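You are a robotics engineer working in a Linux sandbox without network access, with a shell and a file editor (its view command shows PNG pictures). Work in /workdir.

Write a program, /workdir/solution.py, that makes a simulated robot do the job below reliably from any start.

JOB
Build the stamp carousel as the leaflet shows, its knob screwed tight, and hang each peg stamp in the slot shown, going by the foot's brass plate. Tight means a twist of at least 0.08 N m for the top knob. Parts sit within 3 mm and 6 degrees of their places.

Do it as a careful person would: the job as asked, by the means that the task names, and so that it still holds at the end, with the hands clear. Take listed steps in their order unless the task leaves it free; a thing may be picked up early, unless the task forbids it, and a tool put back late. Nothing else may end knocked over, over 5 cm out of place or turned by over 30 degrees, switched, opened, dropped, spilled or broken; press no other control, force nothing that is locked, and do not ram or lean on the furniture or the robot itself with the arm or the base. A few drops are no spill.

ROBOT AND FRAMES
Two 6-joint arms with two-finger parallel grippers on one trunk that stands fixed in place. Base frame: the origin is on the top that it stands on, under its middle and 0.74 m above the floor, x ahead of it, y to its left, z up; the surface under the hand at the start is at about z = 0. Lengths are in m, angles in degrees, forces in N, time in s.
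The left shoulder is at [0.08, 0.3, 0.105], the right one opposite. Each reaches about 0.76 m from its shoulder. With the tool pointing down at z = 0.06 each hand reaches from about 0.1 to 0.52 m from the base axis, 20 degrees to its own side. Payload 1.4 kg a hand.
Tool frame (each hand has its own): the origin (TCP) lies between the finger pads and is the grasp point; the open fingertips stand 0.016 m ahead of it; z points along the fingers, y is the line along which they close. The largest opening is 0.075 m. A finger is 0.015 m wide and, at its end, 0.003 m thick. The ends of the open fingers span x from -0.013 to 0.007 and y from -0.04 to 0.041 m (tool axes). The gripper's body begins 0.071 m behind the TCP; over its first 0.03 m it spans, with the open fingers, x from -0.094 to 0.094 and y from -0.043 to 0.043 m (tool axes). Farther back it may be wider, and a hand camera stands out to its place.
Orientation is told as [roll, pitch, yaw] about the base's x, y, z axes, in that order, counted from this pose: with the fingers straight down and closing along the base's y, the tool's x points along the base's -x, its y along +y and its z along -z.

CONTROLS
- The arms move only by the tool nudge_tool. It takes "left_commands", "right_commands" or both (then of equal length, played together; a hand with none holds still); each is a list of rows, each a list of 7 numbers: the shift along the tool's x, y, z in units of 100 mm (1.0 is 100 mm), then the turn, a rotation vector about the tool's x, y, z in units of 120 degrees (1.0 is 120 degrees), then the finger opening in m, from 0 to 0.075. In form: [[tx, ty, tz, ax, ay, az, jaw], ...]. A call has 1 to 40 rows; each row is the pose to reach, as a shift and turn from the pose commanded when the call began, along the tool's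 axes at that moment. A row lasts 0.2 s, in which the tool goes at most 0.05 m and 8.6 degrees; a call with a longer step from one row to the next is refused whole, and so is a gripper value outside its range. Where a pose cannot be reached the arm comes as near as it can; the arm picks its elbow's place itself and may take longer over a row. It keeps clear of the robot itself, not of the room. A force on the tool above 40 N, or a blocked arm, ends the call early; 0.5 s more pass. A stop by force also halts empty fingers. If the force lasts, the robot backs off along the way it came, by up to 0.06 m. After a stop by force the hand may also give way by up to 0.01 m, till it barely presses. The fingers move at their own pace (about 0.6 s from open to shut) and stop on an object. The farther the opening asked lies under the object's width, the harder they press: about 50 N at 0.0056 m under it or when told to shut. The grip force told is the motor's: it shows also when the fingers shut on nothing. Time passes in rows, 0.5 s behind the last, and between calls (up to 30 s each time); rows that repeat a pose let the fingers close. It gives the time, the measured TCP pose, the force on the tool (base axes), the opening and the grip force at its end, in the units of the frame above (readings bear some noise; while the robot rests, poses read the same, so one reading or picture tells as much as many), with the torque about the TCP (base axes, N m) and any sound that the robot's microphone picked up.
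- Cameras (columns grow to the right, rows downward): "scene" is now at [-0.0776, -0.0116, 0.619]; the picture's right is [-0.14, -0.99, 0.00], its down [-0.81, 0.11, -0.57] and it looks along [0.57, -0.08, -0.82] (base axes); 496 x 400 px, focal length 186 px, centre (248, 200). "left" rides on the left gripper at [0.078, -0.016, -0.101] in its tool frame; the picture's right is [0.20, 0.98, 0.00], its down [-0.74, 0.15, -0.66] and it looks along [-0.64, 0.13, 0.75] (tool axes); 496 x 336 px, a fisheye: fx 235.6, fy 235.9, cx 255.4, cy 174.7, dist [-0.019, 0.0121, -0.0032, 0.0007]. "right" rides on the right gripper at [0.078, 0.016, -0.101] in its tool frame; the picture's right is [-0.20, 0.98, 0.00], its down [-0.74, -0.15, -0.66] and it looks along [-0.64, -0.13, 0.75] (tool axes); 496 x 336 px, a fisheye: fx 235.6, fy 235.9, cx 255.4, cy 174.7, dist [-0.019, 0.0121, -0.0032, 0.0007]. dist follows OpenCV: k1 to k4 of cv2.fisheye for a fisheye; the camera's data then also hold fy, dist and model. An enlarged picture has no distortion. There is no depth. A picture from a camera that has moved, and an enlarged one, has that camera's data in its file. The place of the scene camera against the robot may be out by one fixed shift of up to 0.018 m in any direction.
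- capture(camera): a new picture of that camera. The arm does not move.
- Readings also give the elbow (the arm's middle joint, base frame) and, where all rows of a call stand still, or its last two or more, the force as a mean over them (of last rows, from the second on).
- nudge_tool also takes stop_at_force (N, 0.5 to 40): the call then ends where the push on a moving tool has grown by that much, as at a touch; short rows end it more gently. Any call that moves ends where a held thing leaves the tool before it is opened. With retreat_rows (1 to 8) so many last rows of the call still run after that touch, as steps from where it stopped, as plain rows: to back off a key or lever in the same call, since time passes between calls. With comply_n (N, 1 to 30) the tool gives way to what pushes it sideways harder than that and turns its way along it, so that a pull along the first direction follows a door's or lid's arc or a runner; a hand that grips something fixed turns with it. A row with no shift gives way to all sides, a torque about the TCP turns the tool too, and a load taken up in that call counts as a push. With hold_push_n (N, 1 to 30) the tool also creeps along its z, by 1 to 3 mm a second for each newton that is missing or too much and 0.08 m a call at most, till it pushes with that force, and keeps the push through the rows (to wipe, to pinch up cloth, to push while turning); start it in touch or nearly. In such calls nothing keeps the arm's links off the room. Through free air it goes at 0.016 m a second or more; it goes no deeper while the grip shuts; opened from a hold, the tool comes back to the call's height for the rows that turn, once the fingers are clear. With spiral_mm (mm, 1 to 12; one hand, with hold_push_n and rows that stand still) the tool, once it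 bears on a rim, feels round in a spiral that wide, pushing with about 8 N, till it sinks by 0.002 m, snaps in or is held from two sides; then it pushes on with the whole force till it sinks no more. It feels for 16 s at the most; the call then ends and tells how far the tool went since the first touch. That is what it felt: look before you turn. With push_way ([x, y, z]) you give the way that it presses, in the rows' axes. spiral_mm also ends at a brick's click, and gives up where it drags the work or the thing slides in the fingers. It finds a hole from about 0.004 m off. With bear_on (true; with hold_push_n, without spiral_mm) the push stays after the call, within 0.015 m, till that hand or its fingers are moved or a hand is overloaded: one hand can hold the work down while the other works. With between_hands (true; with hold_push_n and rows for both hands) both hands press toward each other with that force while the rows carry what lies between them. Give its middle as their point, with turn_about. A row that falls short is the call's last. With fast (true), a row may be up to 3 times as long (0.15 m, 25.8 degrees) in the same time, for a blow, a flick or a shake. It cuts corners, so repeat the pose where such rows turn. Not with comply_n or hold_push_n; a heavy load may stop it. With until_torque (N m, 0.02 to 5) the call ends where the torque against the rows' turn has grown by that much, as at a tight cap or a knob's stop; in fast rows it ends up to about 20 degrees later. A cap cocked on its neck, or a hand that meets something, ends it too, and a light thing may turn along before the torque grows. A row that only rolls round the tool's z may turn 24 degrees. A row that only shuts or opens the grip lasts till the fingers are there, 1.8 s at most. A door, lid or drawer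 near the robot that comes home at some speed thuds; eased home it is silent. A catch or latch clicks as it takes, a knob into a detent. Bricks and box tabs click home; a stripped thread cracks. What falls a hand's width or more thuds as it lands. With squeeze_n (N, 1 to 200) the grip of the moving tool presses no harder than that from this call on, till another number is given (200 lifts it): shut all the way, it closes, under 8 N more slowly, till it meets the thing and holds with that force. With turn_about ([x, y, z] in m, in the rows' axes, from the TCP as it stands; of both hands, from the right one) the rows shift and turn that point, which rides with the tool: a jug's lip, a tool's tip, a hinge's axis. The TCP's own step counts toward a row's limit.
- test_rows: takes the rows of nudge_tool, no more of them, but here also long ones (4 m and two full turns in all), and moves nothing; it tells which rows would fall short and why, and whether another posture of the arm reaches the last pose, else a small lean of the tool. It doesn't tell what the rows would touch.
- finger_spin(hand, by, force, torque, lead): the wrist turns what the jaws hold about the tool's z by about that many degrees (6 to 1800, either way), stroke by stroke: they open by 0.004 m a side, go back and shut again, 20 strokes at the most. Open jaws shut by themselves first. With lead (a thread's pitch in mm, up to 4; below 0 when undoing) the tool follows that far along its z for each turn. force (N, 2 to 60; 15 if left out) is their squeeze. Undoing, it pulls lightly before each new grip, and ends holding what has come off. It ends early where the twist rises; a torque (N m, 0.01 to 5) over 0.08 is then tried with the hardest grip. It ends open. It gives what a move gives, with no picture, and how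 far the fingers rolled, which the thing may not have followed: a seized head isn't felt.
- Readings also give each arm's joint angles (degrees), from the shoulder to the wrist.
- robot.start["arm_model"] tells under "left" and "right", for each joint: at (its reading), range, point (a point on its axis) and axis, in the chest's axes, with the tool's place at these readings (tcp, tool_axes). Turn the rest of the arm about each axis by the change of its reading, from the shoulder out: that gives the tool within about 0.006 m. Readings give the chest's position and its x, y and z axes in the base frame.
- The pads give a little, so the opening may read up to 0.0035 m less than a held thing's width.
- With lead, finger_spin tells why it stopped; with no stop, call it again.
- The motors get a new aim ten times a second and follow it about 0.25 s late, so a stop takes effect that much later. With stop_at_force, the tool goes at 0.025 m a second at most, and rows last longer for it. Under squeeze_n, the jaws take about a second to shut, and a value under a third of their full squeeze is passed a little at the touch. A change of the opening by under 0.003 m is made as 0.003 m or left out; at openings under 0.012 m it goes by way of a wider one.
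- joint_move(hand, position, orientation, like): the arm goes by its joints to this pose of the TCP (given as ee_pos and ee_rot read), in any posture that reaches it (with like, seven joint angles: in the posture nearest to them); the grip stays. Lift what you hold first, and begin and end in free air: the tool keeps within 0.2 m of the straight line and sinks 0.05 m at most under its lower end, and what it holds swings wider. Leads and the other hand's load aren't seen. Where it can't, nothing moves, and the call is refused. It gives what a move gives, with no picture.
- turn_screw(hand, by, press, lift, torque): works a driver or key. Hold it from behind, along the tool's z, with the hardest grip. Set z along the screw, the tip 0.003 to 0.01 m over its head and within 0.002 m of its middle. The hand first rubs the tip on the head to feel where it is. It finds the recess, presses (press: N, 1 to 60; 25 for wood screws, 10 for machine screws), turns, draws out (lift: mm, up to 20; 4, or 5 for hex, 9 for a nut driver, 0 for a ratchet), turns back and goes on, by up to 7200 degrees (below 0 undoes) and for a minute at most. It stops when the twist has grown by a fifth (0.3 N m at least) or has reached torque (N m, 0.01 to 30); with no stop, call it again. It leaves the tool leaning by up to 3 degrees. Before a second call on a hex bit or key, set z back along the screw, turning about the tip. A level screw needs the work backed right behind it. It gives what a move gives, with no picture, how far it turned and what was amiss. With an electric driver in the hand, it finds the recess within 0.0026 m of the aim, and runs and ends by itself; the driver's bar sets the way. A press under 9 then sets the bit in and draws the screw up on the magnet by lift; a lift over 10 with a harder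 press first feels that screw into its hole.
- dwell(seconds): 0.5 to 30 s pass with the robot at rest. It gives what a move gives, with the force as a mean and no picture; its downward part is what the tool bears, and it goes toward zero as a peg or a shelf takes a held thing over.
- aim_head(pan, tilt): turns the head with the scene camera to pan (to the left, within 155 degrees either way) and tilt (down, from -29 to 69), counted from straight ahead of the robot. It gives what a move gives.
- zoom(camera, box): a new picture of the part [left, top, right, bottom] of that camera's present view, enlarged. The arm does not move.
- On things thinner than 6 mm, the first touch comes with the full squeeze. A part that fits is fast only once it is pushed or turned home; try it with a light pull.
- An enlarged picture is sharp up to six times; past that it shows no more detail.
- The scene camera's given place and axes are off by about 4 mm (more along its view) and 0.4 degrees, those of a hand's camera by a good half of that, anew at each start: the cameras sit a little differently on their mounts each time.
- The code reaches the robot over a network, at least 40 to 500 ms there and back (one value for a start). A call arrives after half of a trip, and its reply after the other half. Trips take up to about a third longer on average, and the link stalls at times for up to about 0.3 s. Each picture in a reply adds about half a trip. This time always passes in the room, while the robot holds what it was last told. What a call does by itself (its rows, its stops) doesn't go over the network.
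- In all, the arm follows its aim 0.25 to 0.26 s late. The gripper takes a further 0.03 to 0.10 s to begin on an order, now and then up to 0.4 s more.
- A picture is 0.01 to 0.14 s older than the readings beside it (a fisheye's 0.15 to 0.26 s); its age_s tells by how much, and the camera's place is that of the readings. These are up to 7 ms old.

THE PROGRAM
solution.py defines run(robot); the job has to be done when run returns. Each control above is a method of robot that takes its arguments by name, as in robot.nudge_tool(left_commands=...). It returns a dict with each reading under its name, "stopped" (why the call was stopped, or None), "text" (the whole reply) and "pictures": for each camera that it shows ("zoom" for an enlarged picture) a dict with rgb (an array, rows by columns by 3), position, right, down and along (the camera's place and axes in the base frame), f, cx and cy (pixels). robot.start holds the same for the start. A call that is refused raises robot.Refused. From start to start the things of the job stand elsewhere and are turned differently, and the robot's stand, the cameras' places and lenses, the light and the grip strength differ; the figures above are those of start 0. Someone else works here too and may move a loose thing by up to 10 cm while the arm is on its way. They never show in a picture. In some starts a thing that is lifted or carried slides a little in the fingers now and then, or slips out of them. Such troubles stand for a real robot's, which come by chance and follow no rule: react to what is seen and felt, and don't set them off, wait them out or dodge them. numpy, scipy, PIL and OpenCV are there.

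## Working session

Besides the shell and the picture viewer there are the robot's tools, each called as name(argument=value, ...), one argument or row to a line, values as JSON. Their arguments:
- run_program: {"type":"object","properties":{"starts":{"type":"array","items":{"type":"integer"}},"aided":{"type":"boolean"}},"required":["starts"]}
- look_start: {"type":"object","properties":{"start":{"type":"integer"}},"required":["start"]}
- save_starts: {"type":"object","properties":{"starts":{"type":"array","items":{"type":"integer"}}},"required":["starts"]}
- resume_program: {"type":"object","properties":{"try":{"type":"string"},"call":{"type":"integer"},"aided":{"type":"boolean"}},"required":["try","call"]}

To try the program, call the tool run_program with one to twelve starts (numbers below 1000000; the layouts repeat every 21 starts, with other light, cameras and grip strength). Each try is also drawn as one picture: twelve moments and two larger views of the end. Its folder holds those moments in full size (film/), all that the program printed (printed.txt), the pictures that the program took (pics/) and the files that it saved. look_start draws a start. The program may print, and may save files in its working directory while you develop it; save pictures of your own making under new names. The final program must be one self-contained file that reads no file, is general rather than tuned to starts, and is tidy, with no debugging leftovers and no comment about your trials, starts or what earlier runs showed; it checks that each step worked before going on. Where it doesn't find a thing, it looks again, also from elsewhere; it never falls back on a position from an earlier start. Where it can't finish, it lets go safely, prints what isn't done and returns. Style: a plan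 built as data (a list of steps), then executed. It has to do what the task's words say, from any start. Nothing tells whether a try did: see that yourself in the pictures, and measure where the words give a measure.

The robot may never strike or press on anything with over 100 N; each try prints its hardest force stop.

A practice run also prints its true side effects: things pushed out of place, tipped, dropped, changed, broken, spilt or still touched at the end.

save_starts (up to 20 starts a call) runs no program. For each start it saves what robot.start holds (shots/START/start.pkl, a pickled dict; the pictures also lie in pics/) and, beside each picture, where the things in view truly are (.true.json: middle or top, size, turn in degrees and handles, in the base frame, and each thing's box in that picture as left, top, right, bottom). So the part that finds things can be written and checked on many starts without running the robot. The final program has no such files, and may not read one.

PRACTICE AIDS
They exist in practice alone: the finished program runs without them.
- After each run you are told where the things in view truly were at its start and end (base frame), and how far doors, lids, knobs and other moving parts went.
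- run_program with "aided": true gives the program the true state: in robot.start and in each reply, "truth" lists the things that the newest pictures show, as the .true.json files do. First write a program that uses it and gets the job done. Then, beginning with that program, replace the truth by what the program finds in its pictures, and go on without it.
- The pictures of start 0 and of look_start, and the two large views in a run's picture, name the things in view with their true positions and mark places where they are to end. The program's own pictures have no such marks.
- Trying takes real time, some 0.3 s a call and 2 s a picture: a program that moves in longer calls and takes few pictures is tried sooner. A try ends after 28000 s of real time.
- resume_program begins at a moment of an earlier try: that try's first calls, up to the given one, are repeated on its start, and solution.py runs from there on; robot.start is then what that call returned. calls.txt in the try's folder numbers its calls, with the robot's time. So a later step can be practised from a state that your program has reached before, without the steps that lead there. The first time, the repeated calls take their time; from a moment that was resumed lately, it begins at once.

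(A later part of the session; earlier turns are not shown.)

```bash
cd /workdir && cat src/d_match.py src/e_belief.py src/f_arm.py
```

```text
# ---------------------------------------------------------------- colours and edges

# Colours as shares of the table's colour in the same camera.
COLOUR = dict(foot=(0.33, 0.54, 0.49), brass=(0.82, 0.64, 0.27), wood=(0.80, 0.58, 0.38), steel=(0.7, 0.7, 0.7),
              hole=(0.1, 0.1, 0.1), black=(0.22, 0.22, 0.23), finger=(0.27, 0.27, 0.27), hub=(0.22, 0.21, 0.21),
              red=(0.87, 0.26, 0.24), orange=(0.99, 0.50, 0.21), yellow=(1.0, 0.80, 0.22), green=(0.27, 0.62, 0.32),
              teal=(0.21, 0.61, 0.60), blue=(0.25, 0.38, 0.75), purple=(0.49, 0.31, 0.68), pink=(0.98, 0.58, 0.69),
              white=(1.13, 1.10, 1.05), lit=(1.13, 1.10, 1.05), grey=(0.6, 0.6, 0.61), brown=(0.44, 0.29, 0.20), rubber=(0.56, 0.28, 0.24))
BRIGHTNESS = dict(hole=(0.0, 1.0), black=(0.0, 0.36), hub=(0.0, 0.4), finger=(0.0, 0.42), steel=(0.25, 1.6), white=(0.33, 2.0), lit=(0.85, 2.0), grey=(0.36, 0.75),
                  wood=(0.27, 1.1), brown=(0.15, 0.42), rubber=(0.12, 0.6))
GLOSSY = LARGE + ('brown', 'foot', 'brass')


def likeness(rgb, material):
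    """0 to 1: how well these colours (shares of the table's) suit the material, in light or shade."""
    light = rgb.mean(-1)
    r, g, b = COLOUR[material]
    mean = (r + g + b) / 3
    low, high = BRIGHTNESS.get(material, (0.5 * mean, 1.7 * mean))
    cost = (np.maximum(low - light, 0) ** 2 + np.maximum(light - high, 0) ** 2) / 0.07 ** 2
    if material == 'hole':
        return np.exp(-0.5 * cost)
    scale = 1 / (light + 0.15)
    u, v = (rgb[..., 0] - rgb[..., 1]) * scale, (rgb[..., 2] - rgb[..., 1]) * scale
    tint = vec(r - g, b - g) / mean
    strength = norm(tint)
    if strength < 0.1:
        return np.exp(-0.5 * (cost + (u * u + v * v) / (0.16 if material == 'hub' else 0.07) ** 2))
    along = (u * tint[0] + v * tint[1]) / strength
    across = (u * tint[1] - v * tint[0]) / strength
    due = strength * light * scale
    off = np.maximum(np.maximum((0.35 if material == 'foot' else 0.8) * due - along, along - 1.3 * due), 0)
    return np.exp(-0.5 * (cost + (off ** 2 + across ** 2) / (0.04 + 0.04 * strength) ** 2))


def contrast(a, b):
    """Difference of two colours, in which tint counts more than shading."""
    d = a - b
    grey = d.mean(-1)
    return np.sqrt(grey ** 2 + 2.5 * np.sum((d - grey[..., None]) ** 2, -1))


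def edge_merit(inside, outside, material, core=None, least=0.03):
    """0 to 1: how well a pair of colours suits an edge of this material. Gloss hides the colour at a rim, but not at its `core`."""
    step = contrast(inside, outside) / (0.25 + 0.5 * (inside.mean(-1) + outside.mean(-1)))
    suits = likeness(inside, material) if core is None else np.maximum(likeness(inside, material), 0.7 * likeness(core, material))
    merit = step ** 2 / (step ** 2 + 0.08 ** 2) * (least + (1 - least) * suits)
    if material == 'hole':
        return merit * (inside.mean(-1) < outside.mean(-1))
    if material == 'white':
        return merit * np.where(inside.mean(-1) > outside.mean(-1), 1.0, 0.4)
    return merit if material in ('steel', 'grey') else merit * (1 - 0.75 * likeness(outside, material))


def edge_candidates(image, uv, normal, material, reach, depth, keep=3):
    """Offsets along each normal at which an edge of the material may lie, and their merits."""
    steps = np.arange(-reach - 3, reach + 4)
    line = uv[:, None] + steps[:, None] * normal[:, None]
    side = 1.2 * normal[:, None, ::-1] * [1, -1]
    profile = (sample(image, line) + sample(image, line + side) + sample(image, line - side)) / 3
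    slope = contrast(profile[:, 2:], profile[:, :-2])[:, 1:-1]
    left, middle, right = slope[:, :-2], slope[:, 1:-1], slope[:, 2:]
    core = sample(image, line[:, 3:-3] - (depth[:, None] * normal)[:, None]) if material in GLOSSY else None
    merit = edge_merit((profile[:, :-6] + profile[:, 1:-5]) / 2, (profile[:, 6:] + profile[:, 5:-1]) / 2, material, core,
                       0.25 if reach <= 6 else 0.03)
    strongest = cv2.dilate(slope.astype(np.float32), np.ones((1, 9), np.uint8))[:, 1:-1]
    merit *= ((middle >= left) & (middle > right)) * (middle / np.maximum(strongest, 1e-6))
    offset = steps[3:-3] + 0.5 * (right - left) / np.maximum(2 * middle - left - right, 1e-6)
    best = np.argsort(-merit, 1)[:, :keep]
    merit = np.take_along_axis(merit, best, 1)
    return np.where(merit > 0, np.take_along_axis(offset, best, 1), 0.0), merit


# ---------------------------------------------------------------- estimation

def covariance(sigma):
    """A list of standard deviations as a covariance matrix; a matrix stays as it is."""
    sigma = np.asarray(sigma, float)
    return sigma if sigma.ndim == 2 else np.diag(sigma ** 2)


class Belief:
    """Named blocks of unknowns with one joint Gaussian."""

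    def __init__(self):
        self.x, self.P, self.at = np.zeros(0), np.zeros((0, 0)), {}

    def reset(self, name, sigma, value=0.0):
        """Starts a block anew, independent of all else."""
        if name not in self.at:
            self.at[name] = slice(len(self.x), len(self.x) + len(sigma))
            self.x, self.P = np.pad(self.x, (0, len(sigma))), np.pad(self.P, (0, len(sigma)))
        at = self.at[name]
        self.x[at], self.P[at], self.P[:, at] = value, 0.0, 0.0
        self.P[at, at] = covariance(sigma)

    def loosened(self, sigmas):
        """The covariance with more doubt in these blocks, given as {name: sigma}."""
        P = self.P.copy()
        for name, sigma in sigmas.items():
            P[self.at[name], self.at[name]] += covariance(sigma)
        return P

    def loosen(self, name, sigma):
        self.P = self.loosened({name: sigma})

    def fade(self, name, share, sigma):
        """Keeps only this share of what is known of a block whose lasting spread is `sigma`."""
        at = self.at[name]
        self.x[at] *= share
        self.P[at] *= share
        self.P[:, at] *= share
        self.loosen(name, np.asarray(sigma) * np.sqrt(1 - share ** 2))


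def conditioned(x, P, H, g):
    """Mean and covariance after evidence with information H and pull g, both taken at x."""
    used = np.flatnonzero(np.abs(H).sum(0) > 0)
    if not len(used):
        return x, P
    H = H[np.ix_(used, used)]
    gain = np.linalg.solve((np.eye(len(used)) + H @ P[np.ix_(used, used)]).T, P[:, used].T).T
    P = P - gain @ H @ P[used]
    return x + gain @ g[used], (P + P.T) / 2


class Tally:
    """How many samples of a body's outline a picture confirms, contradicts and leaves in doubt.

    `share` is that of the samples with an edge, `likeness` that of those whose edge also has the right colour.
    """

    def __init__(self, found=0.0, against=0.0, vague=0.0, coloured=0.0):
        self.found, self.against, self.count = found, against, found + against + vague
        self.share, self.likeness = found / max(self.count, 1e-9), coloured / max(self.count, 1e-9)


class Trace:
    """The outline samples of one body in one picture, and how they move with the unknowns."""

    def __init__(self, view, name, pieces, camera, camera_slopes, pose, pose_slopes):
        self.name, self.pieces = name, pieces
        self.uv, self.normal, X, self.glossy = (np.concatenate([getattr(o, key)[o.free] for o in pieces]) for key in ('uv', 'normal', 'X', 'glossy'))
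        self.material = np.concatenate([[o.piece.material] * o.free.sum() for o in pieces])
        self.weight = np.concatenate([np.full(o.free.sum(), min(1.0, o.spacing / 6)) for o in pieces])
        scale = view.f[0] / np.linalg.norm(X, axis=1)
        roughness = np.concatenate([np.full(o.free.sum(), o.piece.roughness) for o in pieces])
        self.blur, self.depth = np.maximum(1.0, roughness * scale), np.maximum(2.5, 2.2 * MM * scale)
        swell = np.maximum(0.25, SWELL_DOUBT * scale)
        self.swellings = np.array([swell * (self.material == material) for material in set(self.material)] + [8 * swell * self.glossy]).T
        lens = np.stack([(view.project(X + 1e-6 * e) - self.uv) / 1e-6 for e in np.eye(3)], -1) @ camera.R.T
        arm = camera(X) - pose.p
        self.flow = np.concatenate([lens, np.cross(arm[:, None], lens)], -1)
        self.J = np.einsum('ni,nij->nj', self.normal, self.flow)
        carried = camera_slopes.copy()
        carried[:3] -= skew(pose.p - camera.p) @ camera_slopes[3:]
        self.A = pose_slopes - carried

    def spread(self, P):
        """Root mean square doubt of the samples' places, in pixels."""
        flow = self.flow.reshape(-1, 6)
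        return float(np.sqrt(max(np.mean(np.sum(flow @ (self.A @ P @ self.A.T) * flow, 1)), 0)))

    def search(self, image, reach):
        self.offset, self.merit, self.alien = np.zeros((len(self.uv), 3)), np.zeros((len(self.uv), 3)), np.zeros(len(self.uv), bool)
        inside = sample(image, self.uv - self.depth[:, None] * self.normal)
        for material in set(self.material):
            mine = self.material == material
            self.offset[mine], self.merit[mine] = edge_candidates(image, self.uv[mine], self.normal[mine], material, reach, self.depth[mine])
            self.alien[mine] = likeness(inside[mine], material) < (0 if material == 'steel' else 0.03)
        self.alien &= ~self.glossy

    def tally(self):
        found = self.support > 0.15
        vague = np.where((self.material == 'steel') | self.glossy, 0.15, 0.5)
        coloured = found & (self.merit.max(1) > 0.3)
        return Tally(*(self.weight @ kind for kind in (found, ~found & self.alien, vague * (~found & ~self.alien), coloured)))

    def evidence(self, step, blur):
        """Information and pull on the unknowns from the edges near the outline moved by `step`."""
        miss, blur = self.offset - (self.J @ (self.A @ step))[:, None], np.maximum(self.blur, blur)
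        fit = self.merit * np.exp(-0.5 * (miss / blur[:, None]) ** 2)
        self.support = fit.max(1)
        share = fit / (fit.sum(1, keepdims=True) + 0.08)
        weight = share.sum(1)
        target = (share * self.offset).sum(1) / np.maximum(weight, 1e-9)
        weight = weight * self.weight / (0.55 * blur) ** 2
        J = np.c_[self.J, self.swellings]
        H, g = J.T @ (weight[:, None] * J), J.T @ (weight * target)
        kept = np.linalg.inv(np.eye(len(H)) + H * np.r_[MODEL_DOUBT ** 2, np.ones(len(H) - 6)])
        H, g = (kept @ H)[:6, :6], (kept @ g)[:6]
        return self.A.T @ ((H + H.T) / 2) @ self.A, self.A.T @ g


# What a single picture cannot settle about one body: its shift and turn, and a swelling of its outline.
MODEL_DOUBT, SWELL_DOUBT = np.repeat([0.12 * MM, 0.2 * DEG], 3), 0.1 * MM


def coarse_search(image, traces, P):
    """Tries the widest ways in which the outlines may be off. Gives the best step and the doubt that is left."""
    picks = [np.unique(np.linspace(0, len(t.uv) - 1, int(np.clip(t.weight.sum(), 6, 900 / max(len(traces), 6)))).astype(int)) for t in traces]
    flow = np.concatenate([t.flow[k] @ t.A for t, k in zip(traces, picks)])
    uv, normal, material = (np.concatenate([getattr(t, key)[k] for t, k in zip(traces, picks)]) for key in ('uv', 'normal', 'material'))
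    used = np.flatnonzero(np.abs(flow).sum((0, 1)) > 0)
    flow, step = flow[:, :, used], np.zeros(len(P))
    for _ in range(5):
        values, vectors = np.linalg.eigh(P[np.ix_(used, used)])
        root = vectors * np.sqrt(np.maximum(values, 0))
        _, size, ways = np.linalg.svd(flow.reshape(-1, len(used)) @ root / np.sqrt(len(uv)), full_matrices=False)
        if size[0] < 2.5:
            break
        pitch = max(2.0, (np.prod(np.maximum(6 * size[:3], 3)) / 2500) ** (1 / 3), 6 * size[0] / 36)
        axes = [np.arange(-int(3 * s / pitch), int(3 * s / pitch) + 1) * pitch / max(s, 1e-9) for s in size[:3]]
        grid = np.stack(np.meshgrid(*axes), -1).reshape(-1, len(axes))
        grid = grid[np.sum(grid ** 2, 1) < 3.2 ** 2]
        modes = root @ ways[:len(axes)].T
        places = uv + flow @ step[used] + np.einsum('nik,hk->hni', flow @ modes, grid)
        score = -0.25 * np.sum(grid ** 2, 1)
        for kind in set(material):
            mine = material == kind
            across = max(2.0, 0.7 * pitch) * normal[mine]
            merit = edge_merit(sample(image, places[:, mine] - across), sample(image, places[:, mine] + across), kind)
            score += merit.sum(1) * (0.4 if kind in ('steel', 'grey', 'hole') else 1.0)
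        reading = np.zeros((len(axes), len(P)))
        reading[:, used] = np.linalg.pinv(root).T.dot(ways[:len(axes)].T).T
        step = step + P @ reading.T @ grid[score.argmax()]
        P = conditioned(step, P, reading.T @ (((size[:3] / (0.6 * pitch)) ** 2)[:, None] * reading), np.zeros(len(P)))[1]
    return step, P


def fit_picture(x0, P0, view, image, camera_of, bodies_of, measured, aligned=False):
    """Fits the outlines of the `measured` bodies to a picture; `aligned` ones need no wide search.

    camera_of(x) gives the camera's pose and slopes; bodies_of(x) gives {name: (shape, pose, slopes)}.
    Returns the new mean and covariance, and a tally for each body in sight.
    """
    def traces_at(x):
        camera, camera_slopes = camera_of(x)
        bodies = bodies_of(x)
        seen = outlines(view, camera, {name: body[:2] for name, body in bodies.items()})
        traces = []
        for name in measured:
            pieces = [o for o in seen if o.name == name and o.free.any()]
            if sum(o.free.sum() for o in pieces) >= 8:
                traces.append(Trace(view, name, pieces, camera, camera_slopes, *bodies[name][1:]))
        return traces

    x, P, doubt = x0, P0, P0
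    traces = traces_at(x)
    if not aligned and any(t.spread(P) > 2.5 for t in traces):
        step, doubt = coarse_search(image, traces, P)
        x = x + step
        traces = traces_at(x)
    for widest, blurs in ((14, (1.0, 0.7, 0.5, 0.35, 0.25)), (5, (0.5, 0.35, 0.25)), (3, (0.3, 0.0, 0.0)))[aligned:]:
        if not traces:
            return x0, P0, {}
        reach = [int(min(3 * t.spread(doubt) + 2, widest - 1) + min(np.median(t.blur) ** 1.5, 2 * np.median(t.blur))) for t in traces]
        for trace, r in zip(traces, reach):
            trace.search(image, r)
        found = x
        for share in blurs:
            parts = [t.evidence(found - x, 0.6 * r * share) for t, r in zip(traces, reach)]
            H, g = sum(p[0] for p in parts), sum(p[1] for p in parts)
            found, P = conditioned(x0, P0, H, g + H @ (x - x0))
        x, last = found, traces
        if widest > 3:
            traces = traces_at(x)
    return x, P, {t.name: t.tally() for t in last}


# ---------------------------------------------------------------- the arms

DOWN = np.diag([-1.0, 1.0, -1.0])
WRIST_TO_TOOL = np.array([[0, 0, 1.0], [0, 1, 0], [-1, 0, 0]])
JOINT_LOW, JOINT_HIGH = vec(-148, -88, 2, -88, 2, -118) * DEG, vec(173, 118, 175, 88, 178, 118) * DEG
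UPPER_ARM, FOREARM, WRIST, TOOL = 0.264, vec(0.245, 0, 0.06), 0.074, vec(0.1664, 0, -0.044)
BACKLASH = 0.08 * DEG
PLAY = vec(0.55 * MM, 0.55 * MM, 0.55 * MM, 0.16 * DEG, 0.16 * DEG, 0.16 * DEG)
OPEN = 0.075


def tool_axes(yaw, tilt):
    """Fingers pointing down, leaning by `tilt` toward `yaw`, and closing level."""
    return rot_z(yaw) @ rot_y(-tilt) @ DOWN


def joint_margin(q):
    return -np.pi if q is None else float(min((q - JOINT_LOW).min(), (JOINT_HIGH - q).min()))


def spare_reach(q):
    """How much farther the arm could stretch."""
    return (UPPER_ARM + norm(FOREARM)) * (1 - np.cos((q[2] - np.arctan2(FOREARM[2], FOREARM[0])) / 2))


def carried(parent, rest, x=None, at=None):
    """Pose and slopes of a thing that sits at `rest` on a parent (pose, slopes), off by the unknowns x[at]."""
    pose = parent[0] @ (rest if at is None else rest.nudged(x[at]))
    slopes = parent[1].copy()
    slopes[:3] -= skew(pose.p - parent[0].p) @ slopes[3:]
    if at is not None:
        slopes[:3, at.start:at.start + 3] += parent[0].R
        slopes[3:, at.start + 3:at.stop] += parent[0].R
    return pose, slopes


class Arm:
    """An arm's kinematics, its last readings, and how its true pose differs from them."""

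    def __init__(self, name, belief, start):
        self.name, self.belief = name, belief
        self.side = 1 if name == 'left' else -1
        self.shoulder = vec(0.06, 0.3 * self.side, 0.105)
        belief.reset(name, [5 * MM, 5 * MM, 3 * MM] + list(vec(0.6, 0.8, 0.8, 1.8, 1.5, 3.0) * DEG))
        belief.reset(name + ' play', PLAY)
        belief.reset(name + ' eye', [2.2 * MM] * 3 + [0.25 * DEG] * 3)
        self.lag, self.base_angle = 0.0, 0.0
        self.read(start)
        self.command, self.droop, self.jaw = self.reading, np.zeros(6), OPEN
        self.target, self.way_back, self.mishaps, self.held_width = None, [], [], 0.0
        self.mount = self.reading.inverse() @ View(start['pictures'][name]).stated
        self.shapes = dict(palm=palm_shape(self.side), finger={s: finger_shape(s) for s in (1, -1)}, rim={s: rim_shape(s) for s in (1, -1)})

    def chain(self, q):
        """The tool's pose, and a point and the axis of each joint."""
        s = -self.side
        R = rot_z(s * q[0])
        points, axes = [self.shoulder, self.shoulder + 0.02 * R[:, 0]], [s * UP] + [R[:, 1]] * 3
        for angle, link in ((q[1], UPPER_ARM * UP), (q[2] - np.pi / 2, FOREARM), (q[3], vec(WRIST, 0, 0))):
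            R = R @ rot_y(angle)
            points.append(points[-1] + R @ link)
        axes.append(-s * R[:, 2])
        R = R @ rot_z(-s * (q[4] - np.pi / 2))
        axes.append(s * R[:, 0])
        R = R @ rot_x(s * q[5])
        return Pose(points[-1] + R @ TOOL, R @ WRIST_TO_TOOL), np.array(points + points[-1:]), np.array(axes)

    def solve(self, pose):
        """The joint angles of a tool pose, or None where it is too far."""
        s = -self.side
        M = pose.R @ WRIST_TO_TOOL.T
        wrist = pose.p - M @ TOOL - self.shoulder
        heading = azimuth(wrist)
        M = rot_z(-heading) @ M
        pitch = np.arctan2(-M[2, 0], M[0, 0])
        r, z = np.hypot(wrist[0], wrist[1]) - 0.02 - WRIST * np.cos(pitch), wrist[2] + WRIST * np.sin(pitch)
        a, b, d = UPPER_ARM, norm(FOREARM), np.hypot(r, z)
        if not 0.03 < d < a + b - 0.002:
            return None
        lean = np.arctan2(r, z) - np.arccos((a * a + d * d - b * b) / (2 * a * d))
        elbow = np.pi - np.arccos((a * a + b * b - d * d) / (2 * a * b)) + np.arctan2(FOREARM[2], FOREARM[0])
        return vec(s * heading, lean, elbow, pitch - lean - elbow + np.pi / 2,
                   np.pi / 2 - s * np.arcsin(np.clip(M[1, 0], -1, 1)), s * np.arctan2(-M[1, 2], M[1, 1]))

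    def read(self, reply):
        R = Rotation.from_euler('xyz', reply[self.name + '_ee_rot'], degrees=True).as_matrix() @ DOWN
        self.reading = Pose(reply[self.name + '_ee_pos'], R)
        self.joints = self.solve(self.reading)
        if self.joints is None:
            self.joints = np.delete(reply[self.name + '_joint angles'], 2) * DEG
        self.opening = reply[self.name + '_grip_width']
        self.pass_through(self.joints)

    def pass_through(self, q):
        """Follows the base joint's backlash."""
        if abs(q[0] - self.base_angle) > BACKLASH:
            self.lag = float(np.clip(self.lag - (q[0] - self.base_angle), -BACKLASH, BACKLASH))
            self.base_angle = q[0]

    def errors(self, x):
        own = x[self.belief.at[self.name]]
        return own[:3], own[3:] + vec(self.lag, 0, 0, 0, 0, 0), x[self.belief.at[self.name + ' play']]

    def tool(self, x):
        """The tool's true pose and its slopes."""
        shift, offsets, play = self.errors(x)
        pose, points, axes = self.chain(self.joints + offsets)
        slopes, first = np.zeros((6, len(x))), self.belief.at[self.name].start
        slopes[:3, first:first + 3] = np.eye(3)
        slopes[:, first + 3:first + 9] = np.c_[np.cross(axes, pose.p - points), axes].T
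        slopes[:, self.belief.at[self.name + ' play']] = np.eye(6)
        return pose.shifted(shift).nudged(play), slopes

    @property
    def pose(self):
        return self.tool(self.belief.x)[0]

    @property
    def aim(self):
        """The reading at which the arm should come to rest under its present command."""
        return self.command.nudged(self.droop)

    def joints_for(self, pose):
        """The joint readings at which the tool truly has this pose, or None."""
        shift, offsets, play = self.errors(self.belief.x)
        q = self.solve(pose.nudged(-play).shifted(-shift))
        return None if q is None else q - offsets

    def pose_at(self, q):
        shift, offsets, play = self.errors(self.belief.x)
        return self.chain(q + offsets)[0].shifted(shift).nudged(play)

    def bodies(self, tool, own_camera):
        """The hand as a camera sees it."""
        bodies = {f'{self.name} palm': (self.shapes['palm'][:1 if own_camera else None], *tool)}
        for s in (1, -1):
            finger = carried(tool, Pose([0, s * self.opening / 2, 0]))
            bodies[f'{self.name} finger {s}'] = (self.shapes['finger'][s], *finger)
            if own_camera:
                bodies[f'rim {s}'] = (self.shapes['rim'][s], *finger)
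        return bodies
```

```bash
cd /workdir && cat src/g_world.py src/h_find.py
```

```text
# ---------------------------------------------------------------- what the robot believes

SCENE_DOUBT = [10 * MM] * 3 + [0.4 * DEG] * 3


class Trouble(Exception):
    """Something is not as the step expects it."""


def table_doubt(part, pose, shift, turn):
    return [shift, shift, 0, 0, 0, turn if part.keyed or abs(pose.axis[2]) < 0.5 else 0]


class Part:
    """A part rests on its parent: the table (None), another part, or the arm that holds it."""

    def __init__(self, name):
        self.name, self.shape = name, shape_of(name)
        self.kind = 'lstamp' if name in LARGE else 'sstamp' if name in SMALL else name.rstrip('12')
        self.parent, self.rest, self.pivot, self.last_place = None, None, 0.0, None
        self.middle = max(piece.points[:, 2].max() for piece in self.shape) / 2
        self.keyed = name in ('foot', 'lwheel', 'swheel')

    @property
    def known(self):
        return self.rest is not None and (not isinstance(self.parent, Part) or self.parent.known)

    @property
    def loose(self):
        return self.known and self.parent is None

    @property
    def held(self):
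        return self.known and isinstance(self.parent, Arm)

    @property
    def mounted(self):
        return self.rest is not None and isinstance(self.parent, Part)

    @property
    def slack(self):
        """How far a touch may move the part on its parent."""
        if self.parent is None:
            return self.doubt(*table_doubt(self, self.rest, 2, 2))
        if self.held:
            return self.doubt(3, 0.3, 3, 1.5, 7, 1.5)
        if self.parent.name == 'foot' and not self.keyed:
            return self.doubt(0.1, 0.1, 0.6, 0.1, 0.1, 0)
        return self.doubt(1, 1, 0.4, 1, 1, 2 * self.keyed)

    def doubt(self, *sigma):
        """The covariance of a shift (mm) and a turn (degrees) about the point at which the part is held or hangs."""
        mix = np.diag(np.repeat([MM, DEG], 3) * sigma)
        mix[:3, 3:] = skew(self.rest.axis * self.pivot) @ mix[3:, 3:]
        return mix @ mix.T


class Sighting:
    """A picture, made ready for fitting."""

    def __init__(self, camera, view, white):
        self.camera, self.view = camera, view
        self.image = cv2.GaussianBlur((view.rgb / white).astype(np.float32), (0, 0), 0.6)


def table_colour(view):
    """The table's colour in a picture: the lighter of the untinted pixels where the table should be."""
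    grid = table_grid(((0.12, 0.52), (-0.3, 0.3)), 4 * MM).reshape(-1, 3)
    X = view.stated.inverse()(grid)
    uv = view.project(X)
    colours = sample(view.rgb.astype(np.float32), uv[view.shows(uv) & (X[:, 2] > 0)])
    tint = colours / colours.mean(1, keepdims=True).clip(1)
    colours = colours[np.linalg.norm(tint - np.median(tint, 0), axis=1) < 0.1]
    light = colours.mean(1)
    return np.median(colours[(light >= np.percentile(light, 45)) & (light <= np.percentile(light, 90))], 0)


class World:
    """The robot's controls and cameras, and one joint estimate of cameras, arms and parts."""

    def __init__(self, robot):
        self.robot, self.belief = robot, Belief()
        self.belief.reset('scene', SCENE_DOUBT)
        self.arms = {name: Arm(name, self.belief, robot.start) for name in ('left', 'right')}
        self.parts = {name: Part(name) for name in PART_NAMES}
        for name in PART_NAMES:
            self.belief.reset(name, np.zeros(6))
        self.foot = self.parts['foot']
        self.white, self.full_view, self.clutter, self.fence = {}, {}, [], fence_around([(0.5, 0.3), (0.5, -0.3)])

    def call(self, control, **arguments):
        try:
            reply = getattr(self.robot, control)(**arguments)
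        except self.robot.Refused as refusal:
            raise Trouble(f'{control} was refused: {refusal}') from None
        if 'left_ee_pos' in reply:
            for arm in self.arms.values():
                arm.read(reply)
        return reply

    # -- poses

    def frames(self, x):
        """Pose and slopes of the table (None), both tools and every known part."""
        frames = {None: (Pose(), np.zeros((6, len(x))))}
        frames.update({arm: arm.tool(x) for arm in self.arms.values()})
        for part in self.parts.values():
            if part.known:
                frames[part] = carried(frames[part.parent], part.rest, x, self.belief.at[part.name])
        return frames

    def pose(self, thing):
        return self.frames(self.belief.x)[thing][0]

    def local(self, part):
        """A part's pose on its parent."""
        return part.rest.nudged(self.belief.x[self.belief.at[part.name]])

    def put(self, part, parent, rest, sigma, pivot=0.0):
        """Notes that a part rests on a parent, within this shift (mm) and turn (degrees) about its pivot."""
        part.parent, part.rest, part.pivot = parent, rest, pivot
        self.belief.reset(part.name, part.doubt(*sigma))

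    def lay(self, part, pose, shift, turn):
        """Notes that a part rests on the table."""
        self.put(part, None, pose, table_doubt(part, pose, shift, turn), part.middle)

    def unsettle(self, part, *sigma):
        """Notes that a part may have moved on its parent by this shift (mm) and turn (degrees)."""
        self.belief.loosen(part.name, part.doubt(*sigma))

    def lose(self, part):
        """Notes that a part is not where it was thought to be."""
        part.last_place = self.pose(part).p
        self.forget(part)

    def forget(self, part):
        part.parent, part.rest = None, None

    @contextmanager
    def supposing(self):
        """Within it parts may be put elsewhere; afterwards all is as before."""
        x, P = self.belief.x.copy(), self.belief.P.copy()
        places = {part: (part.parent, part.rest, part.pivot) for part in self.parts.values()}
        try:
            yield
        finally:
            self.belief.x, self.belief.P = x, P
            for part, place in places.items():
                part.parent, part.rest, part.pivot = place

    def unknown(self):
        return [part for part in self.parts.values() if part.rest is None]

    def camera(self, name, view, x):
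        if name == 'scene':
            return carried((Pose(), np.zeros((6, len(x)))), view.stated, x, self.belief.at['scene'])
        arm = self.arms[name]
        return carried(arm.tool(x), Pose(arm.mount.p, arm.reading.R.T @ view.stated.R), x, self.belief.at[name + ' eye'])

    def bodies(self, camera, x):
        frames = self.frames(x)
        bodies = {part.name: (part.shape, *frames[part]) for part in self.parts.values() if part.known}
        for arm in self.arms.values():
            bodies.update(arm.bodies(frames[arm], own_camera=arm.name == camera))
        return bodies

    # -- pictures

    def sighting(self, camera, view):
        if camera not in self.white:
            self.white[camera] = table_colour(view)
        return Sighting(camera, view, self.white[camera])

    def capture(self, camera):
        self.full_view[camera] = View(self.call('capture', camera=camera)['pictures'][camera])
        return self.sighting(camera, self.full_view[camera])

    def zoom(self, camera, point, width):
        """An enlarged picture that shows about this width around a point."""
        view = self.full_view[camera]
        if camera == 'scene':
            place = self.camera(camera, view, self.belief.x)[0]
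        else:
            arm = self.arms[camera]
            place = arm.pose @ arm.mount.nudged(self.belief.x[self.belief.at[camera + ' eye']])
        X = place.inverse()(point)
        half = np.clip(width * view.f[0] / norm(X), 83, 300) / 2 * vec(1, view.height / view.width if camera == 'scene' else 1)
        centre = np.clip(view.project(X), half, vec(view.width, view.height) - half)
        reply = self.call('zoom', camera=camera, box=[float(v) for v in np.r_[centre - half, centre + half]])
        return self.sighting(camera, View(reply['pictures']['zoom']))

    def panorama(self):
        """The whole work area in six enlarged pictures of the scene camera, joined."""
        view = self.full_view['scene']
        size = vec(view.width, view.height) * view.f[0] / 1080
        corner = view.project(view.stated.inverse()(vec(0.29, 0, 0))) - size * [1.5, 1]
        tiles = [[self.call('zoom', camera='scene', box=[float(v) for v in np.r_[corner + size * [i, j], corner + size * [i + 1, j + 1]]])
                  ['pictures']['zoom'] for i in range(3)] for j in range(2)]
        joined = np.vstack([np.hstack([tile['rgb'] for tile in row]) for row in tiles])
        return self.sighting('scene', View(dict(tiles[0][0], rgb=joined)))

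    def fit(self, sighting, names, P=None, aligned=False):
        return fit_picture(self.belief.x, self.belief.P if P is None else P, sighting.view, sighting.image,
                           lambda x: self.camera(sighting.camera, sighting.view, x), lambda x: self.bodies(sighting.camera, x),
                           names, aligned)

    def fit_alone(self, sighting, part):
        """How well a part suits a picture if nothing else may move, and its best pose on its parent. Learns nothing."""
        at, alone = self.belief.at[part.name], np.zeros_like(self.belief.P)
        alone[at, at] = self.belief.P[at, at]
        x, _, tallies = self.fit(sighting, [part.name], alone)
        return tallies.get(part.name, Tally()), part.rest.nudged(x[at])

    def measure(self, sighting, names=None, aligned=False):
        """Learns from a picture. Returns {name: True or False} for the bodies that it confirms or refutes."""
        names = names or [part.name for part in self.parts.values() if part.known]
        x, P, tallies = self.fit(sighting, names, aligned=aligned)
        poor = [name for name, tally in tallies.items() if tally.share < 0.6]
        if poor:
            good, nudged = [name for name in tallies if name not in poor], {}
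            for name in poor:
                if name in self.parts and tallies[name].count > 10:
                    slack = {name: self.parts[name].slack}
                    tally = self.fit(sighting, good + [name], self.belief.loosened({**nudged, **slack}), aligned)[2].get(name, Tally())
                    if tally.share > max(0.7, tallies[name].share + 0.15) and tally.found > 10:
                        good, nudged, tallies[name] = good + [name], {**nudged, **slack}, tally
            x, P, _ = self.fit(sighting, [name for name in tallies if tallies[name].share > 0.5], self.belief.loosened(nudged), aligned)
        self.belief.x, self.belief.P = x, P
        return {name: bool(tally.share > 0.5) for name, tally in tallies.items()
                if tally.share > 0.5 and tally.found > 5 or tally.share < 0.35 and tally.against > max(6, 0.45 * tally.count)}
# ---------------------------------------------------------------- finding parts

WORK_AREA, CLUTTER_HEIGHT = ((0.07, 0.55), (-0.41, 0.41)), 0.105


def probes(part):
    """Points within the part's main pieces, by material, the most telling material first."""
    groups = {}
    for piece in part.shape:
        if piece.kind != 'mark' and piece.material not in ('steel', 'rubber') and piece.radius > 0.012:
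            reach = np.abs(piece.points[:, :2]).max()
            rings = ((0.35, 0), (0.6, 0), (0.92, 0)) if reach > 0.03 else ((0.8, -0.7), (0.8, 0.7))
            groups[piece.material] = np.vstack([circle(out * reach, piece.centre[2] + up * piece.half_height, 10) for out, up in rings])
    if part.kind.endswith('stamp'):
        size = DIM[part.kind]
        groups['wood'] = np.vstack([groups['wood'], np.linspace(size['z2'] + 3, size['z3'] - 3, 10)[:, None] * MM * UP])
    return sorted(groups.items(), key=lambda item: (item[0] in ('white', 'grey'), item[0] == ('hub' if part.keyed else 'wood')))


def on_its_side(part):
    """The pose in which a part lies on the table over the origin, pointing along x."""
    points = np.vstack([piece.points for piece in part.shape]) - part.middle * UP
    R = max((rot_y(angle) for angle in np.arange(88, 100) * DEG), key=lambda R: (points @ R[2]).min())
    return Pose(-(points @ R[2]).min() * UP, R) @ Pose(-part.middle * UP)


def on_its_head(part):
    return Pose(2 * part.middle * UP, rot_x(np.pi))


def toppled(part):
    """The poses in which a part can come to rest over the origin after a fall."""
    sides = [Pose(R=rot_z(angle)) @ on_its_side(part) for angle in np.arange(0, 360, 20) * DEG]
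    return [] if part.keyed else sides + [on_its_head(part)] * (part.name == 'knob')


class Finder:
    """Looks in one picture for parts whose place is not known."""

    def __init__(self, world, sighting, area):
        self.world, self.sighting, self.maps = world, sighting, {}
        self.grid = table_grid(area, 3 * MM).reshape(-1, 3)
        self.update()

    def update(self):
        """Notes which pixels are explained by what is known."""
        world, view = self.world, self.sighting.view
        self.camera = world.camera(self.sighting.camera, view, world.belief.x)[0]
        bodies = {name: body[:2] for name, body in world.bodies(self.sighting.camera, world.belief.x).items()}
        self.taken = np.zeros((view.height, view.width), np.uint8)
        for outline in outlines(view, self.camera, bodies):
            self.taken |= outline.mask(view, 1)

    def suits(self, material, points):
        """How well the colours at each set of points suit the material, leaving out those that are hidden."""
        if material not in self.maps:
            faces = dict(wood=('wood', 'rubber'), white=('white' if self.world.parts['grey'].known else 'lit',)).get(material, (material,))
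            self.maps[material] = np.max([likeness(self.sighting.image, face) for face in faces], 0).astype(np.float32)
        X = self.camera.inverse()(points)
        uv = self.sighting.view.project(X)
        clear = (sample(self.taken, uv) == 0) & self.sighting.view.shows(uv) & (X[..., 2] > 0)
        return (sample(self.maps[material], uv) * clear).sum(-1) / np.maximum(clear.sum(-1), 0.5 * clear.shape[-1])

    def candidates(self, part, rests, count):
        """The poses at which the picture's colours suit the part best."""
        groups, found = probes(part), []
        for rest in rests:
            places, score = self.grid, 1.0
            for material, points in groups:
                score = score * self.suits(material, places[:, None] + rest(points))
                places, score = places[score > 0.08], score[score > 0.08]
            material, points = groups[0]
            middle = rest(points).mean(0)
            around = circle(np.linalg.norm(rest(points) - middle, axis=1).max() + 0.02, 0, 12)
            score = score * (1 - self.suits(material, places[:, None] + middle + around))
            found += [(score[i], rest.shifted(places[i])) for i in np.argsort(-score)[:300]]
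        best = []
        for score, pose in sorted(found, key=lambda item: -item[0]):
            middle = groups[0][1].mean(0)
            if len(best) < count and all(norm(pose(middle) - other(middle)) > 0.02 or pose.axis @ other.axis < 0.8 for other in best):
                best.append(pose)
        return best

    def turned_right(self, part, pose):
        """The foot with its plate, or a wheel with its slots, where the picture has them."""
        angles = np.arange(0, 360, 2) * DEG
        if part.name == 'foot':
            material, sign, points = 'brass', 1, np.array([[x, y, DIM['foot']['h']] for x in (33, 43) for y in (-15, -8, 0, 8, 15)]) * MM
        else:
            slots, first, radius = SLOTS[part.name]
            material, sign = 'wood', -1
            points = np.array([(radius + more) * level(first + k * 2 * np.pi / slots) + 2 * MM * UP for k in range(slots) for more in (0, 0.005, 0.01)])
        shifts = [vec(x, y, 0) * MM for x in (-4, -2, 0, 2, 4) for y in (-4, -2, 0, 2, 4)]
        turned_points = np.array([points @ rot_z(a).T for a in angles])
        score = sign * self.suits(material, pose.p + np.array(shifts)[:, None, None] + turned_points)
        return Pose(pose.p, rot_z(angles[cv2.blur(score.max(0)[None].astype(np.float32), (3, 1)).argmax()]))

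    def tried(self, part, pose):
        """How well the part suits the picture near this pose, and the pose at which it suits best."""
        world = self.world
        world.lay(part, pose, 3, 4 if part.keyed else 10)
        tally, pose = world.fit_alone(self.sighting, part)
        world.forget(part)
        colour = min(self.suits(material, pose(points)) for material, points in probes(part))
        return tally.likeness * min(1, tally.count / 12) * min(1, colour / 0.35), pose

    def best(self, part, rests):
        poses = self.candidates(part, rests, 2 if part.keyed else 5 if len(rests) == 1 else 10)
        results = [self.tried(part, self.turned_right(part, pose) if part.keyed else pose) for pose in poses]
        return max(results, key=lambda result: result[0], default=(0, None))

    def clutter(self):
        """The faces (normal, offset) of a block round each large wooden thing that is no part of the job."""
        places = table_grid(((0.07, 0.62), (-0.52, 0.52)), 2 * MM)
        wood = (self.suits('wood', places[:, :, None]) > 0.3).astype(np.uint8)
        wood = cv2.morphologyEx(cv2.morphologyEx(wood, cv2.MORPH_OPEN, np.ones((3, 3))), cv2.MORPH_CLOSE, np.ones((5, 5)))
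        count, labels = cv2.connectedComponents(wood)
        patches = [places[labels == k] for k in range(1, count)]
        return [ConvexHull(np.vstack([patch, patch + CLUTTER_HEIGHT * UP])).equations for patch in patches if len(patch) * (2 * MM) ** 2 > 0.01]

    def find(self, parts):
        """Places those of these parts in the world that the picture shows."""
        for part in sorted(parts, key=lambda part: part.name not in LARGE):
            score, pose = self.best(part, [Pose()])
            if part.last_place is not None:
                score, pose = max((score + 0.02, pose), self.best(part, toppled(part)), key=lambda result: result[0])
            if score > 0.68:
                self.world.lay(part, pose, 100, 20)
                self.world.measure(self.sighting, [part.name], aligned=True)
                self.update()
```

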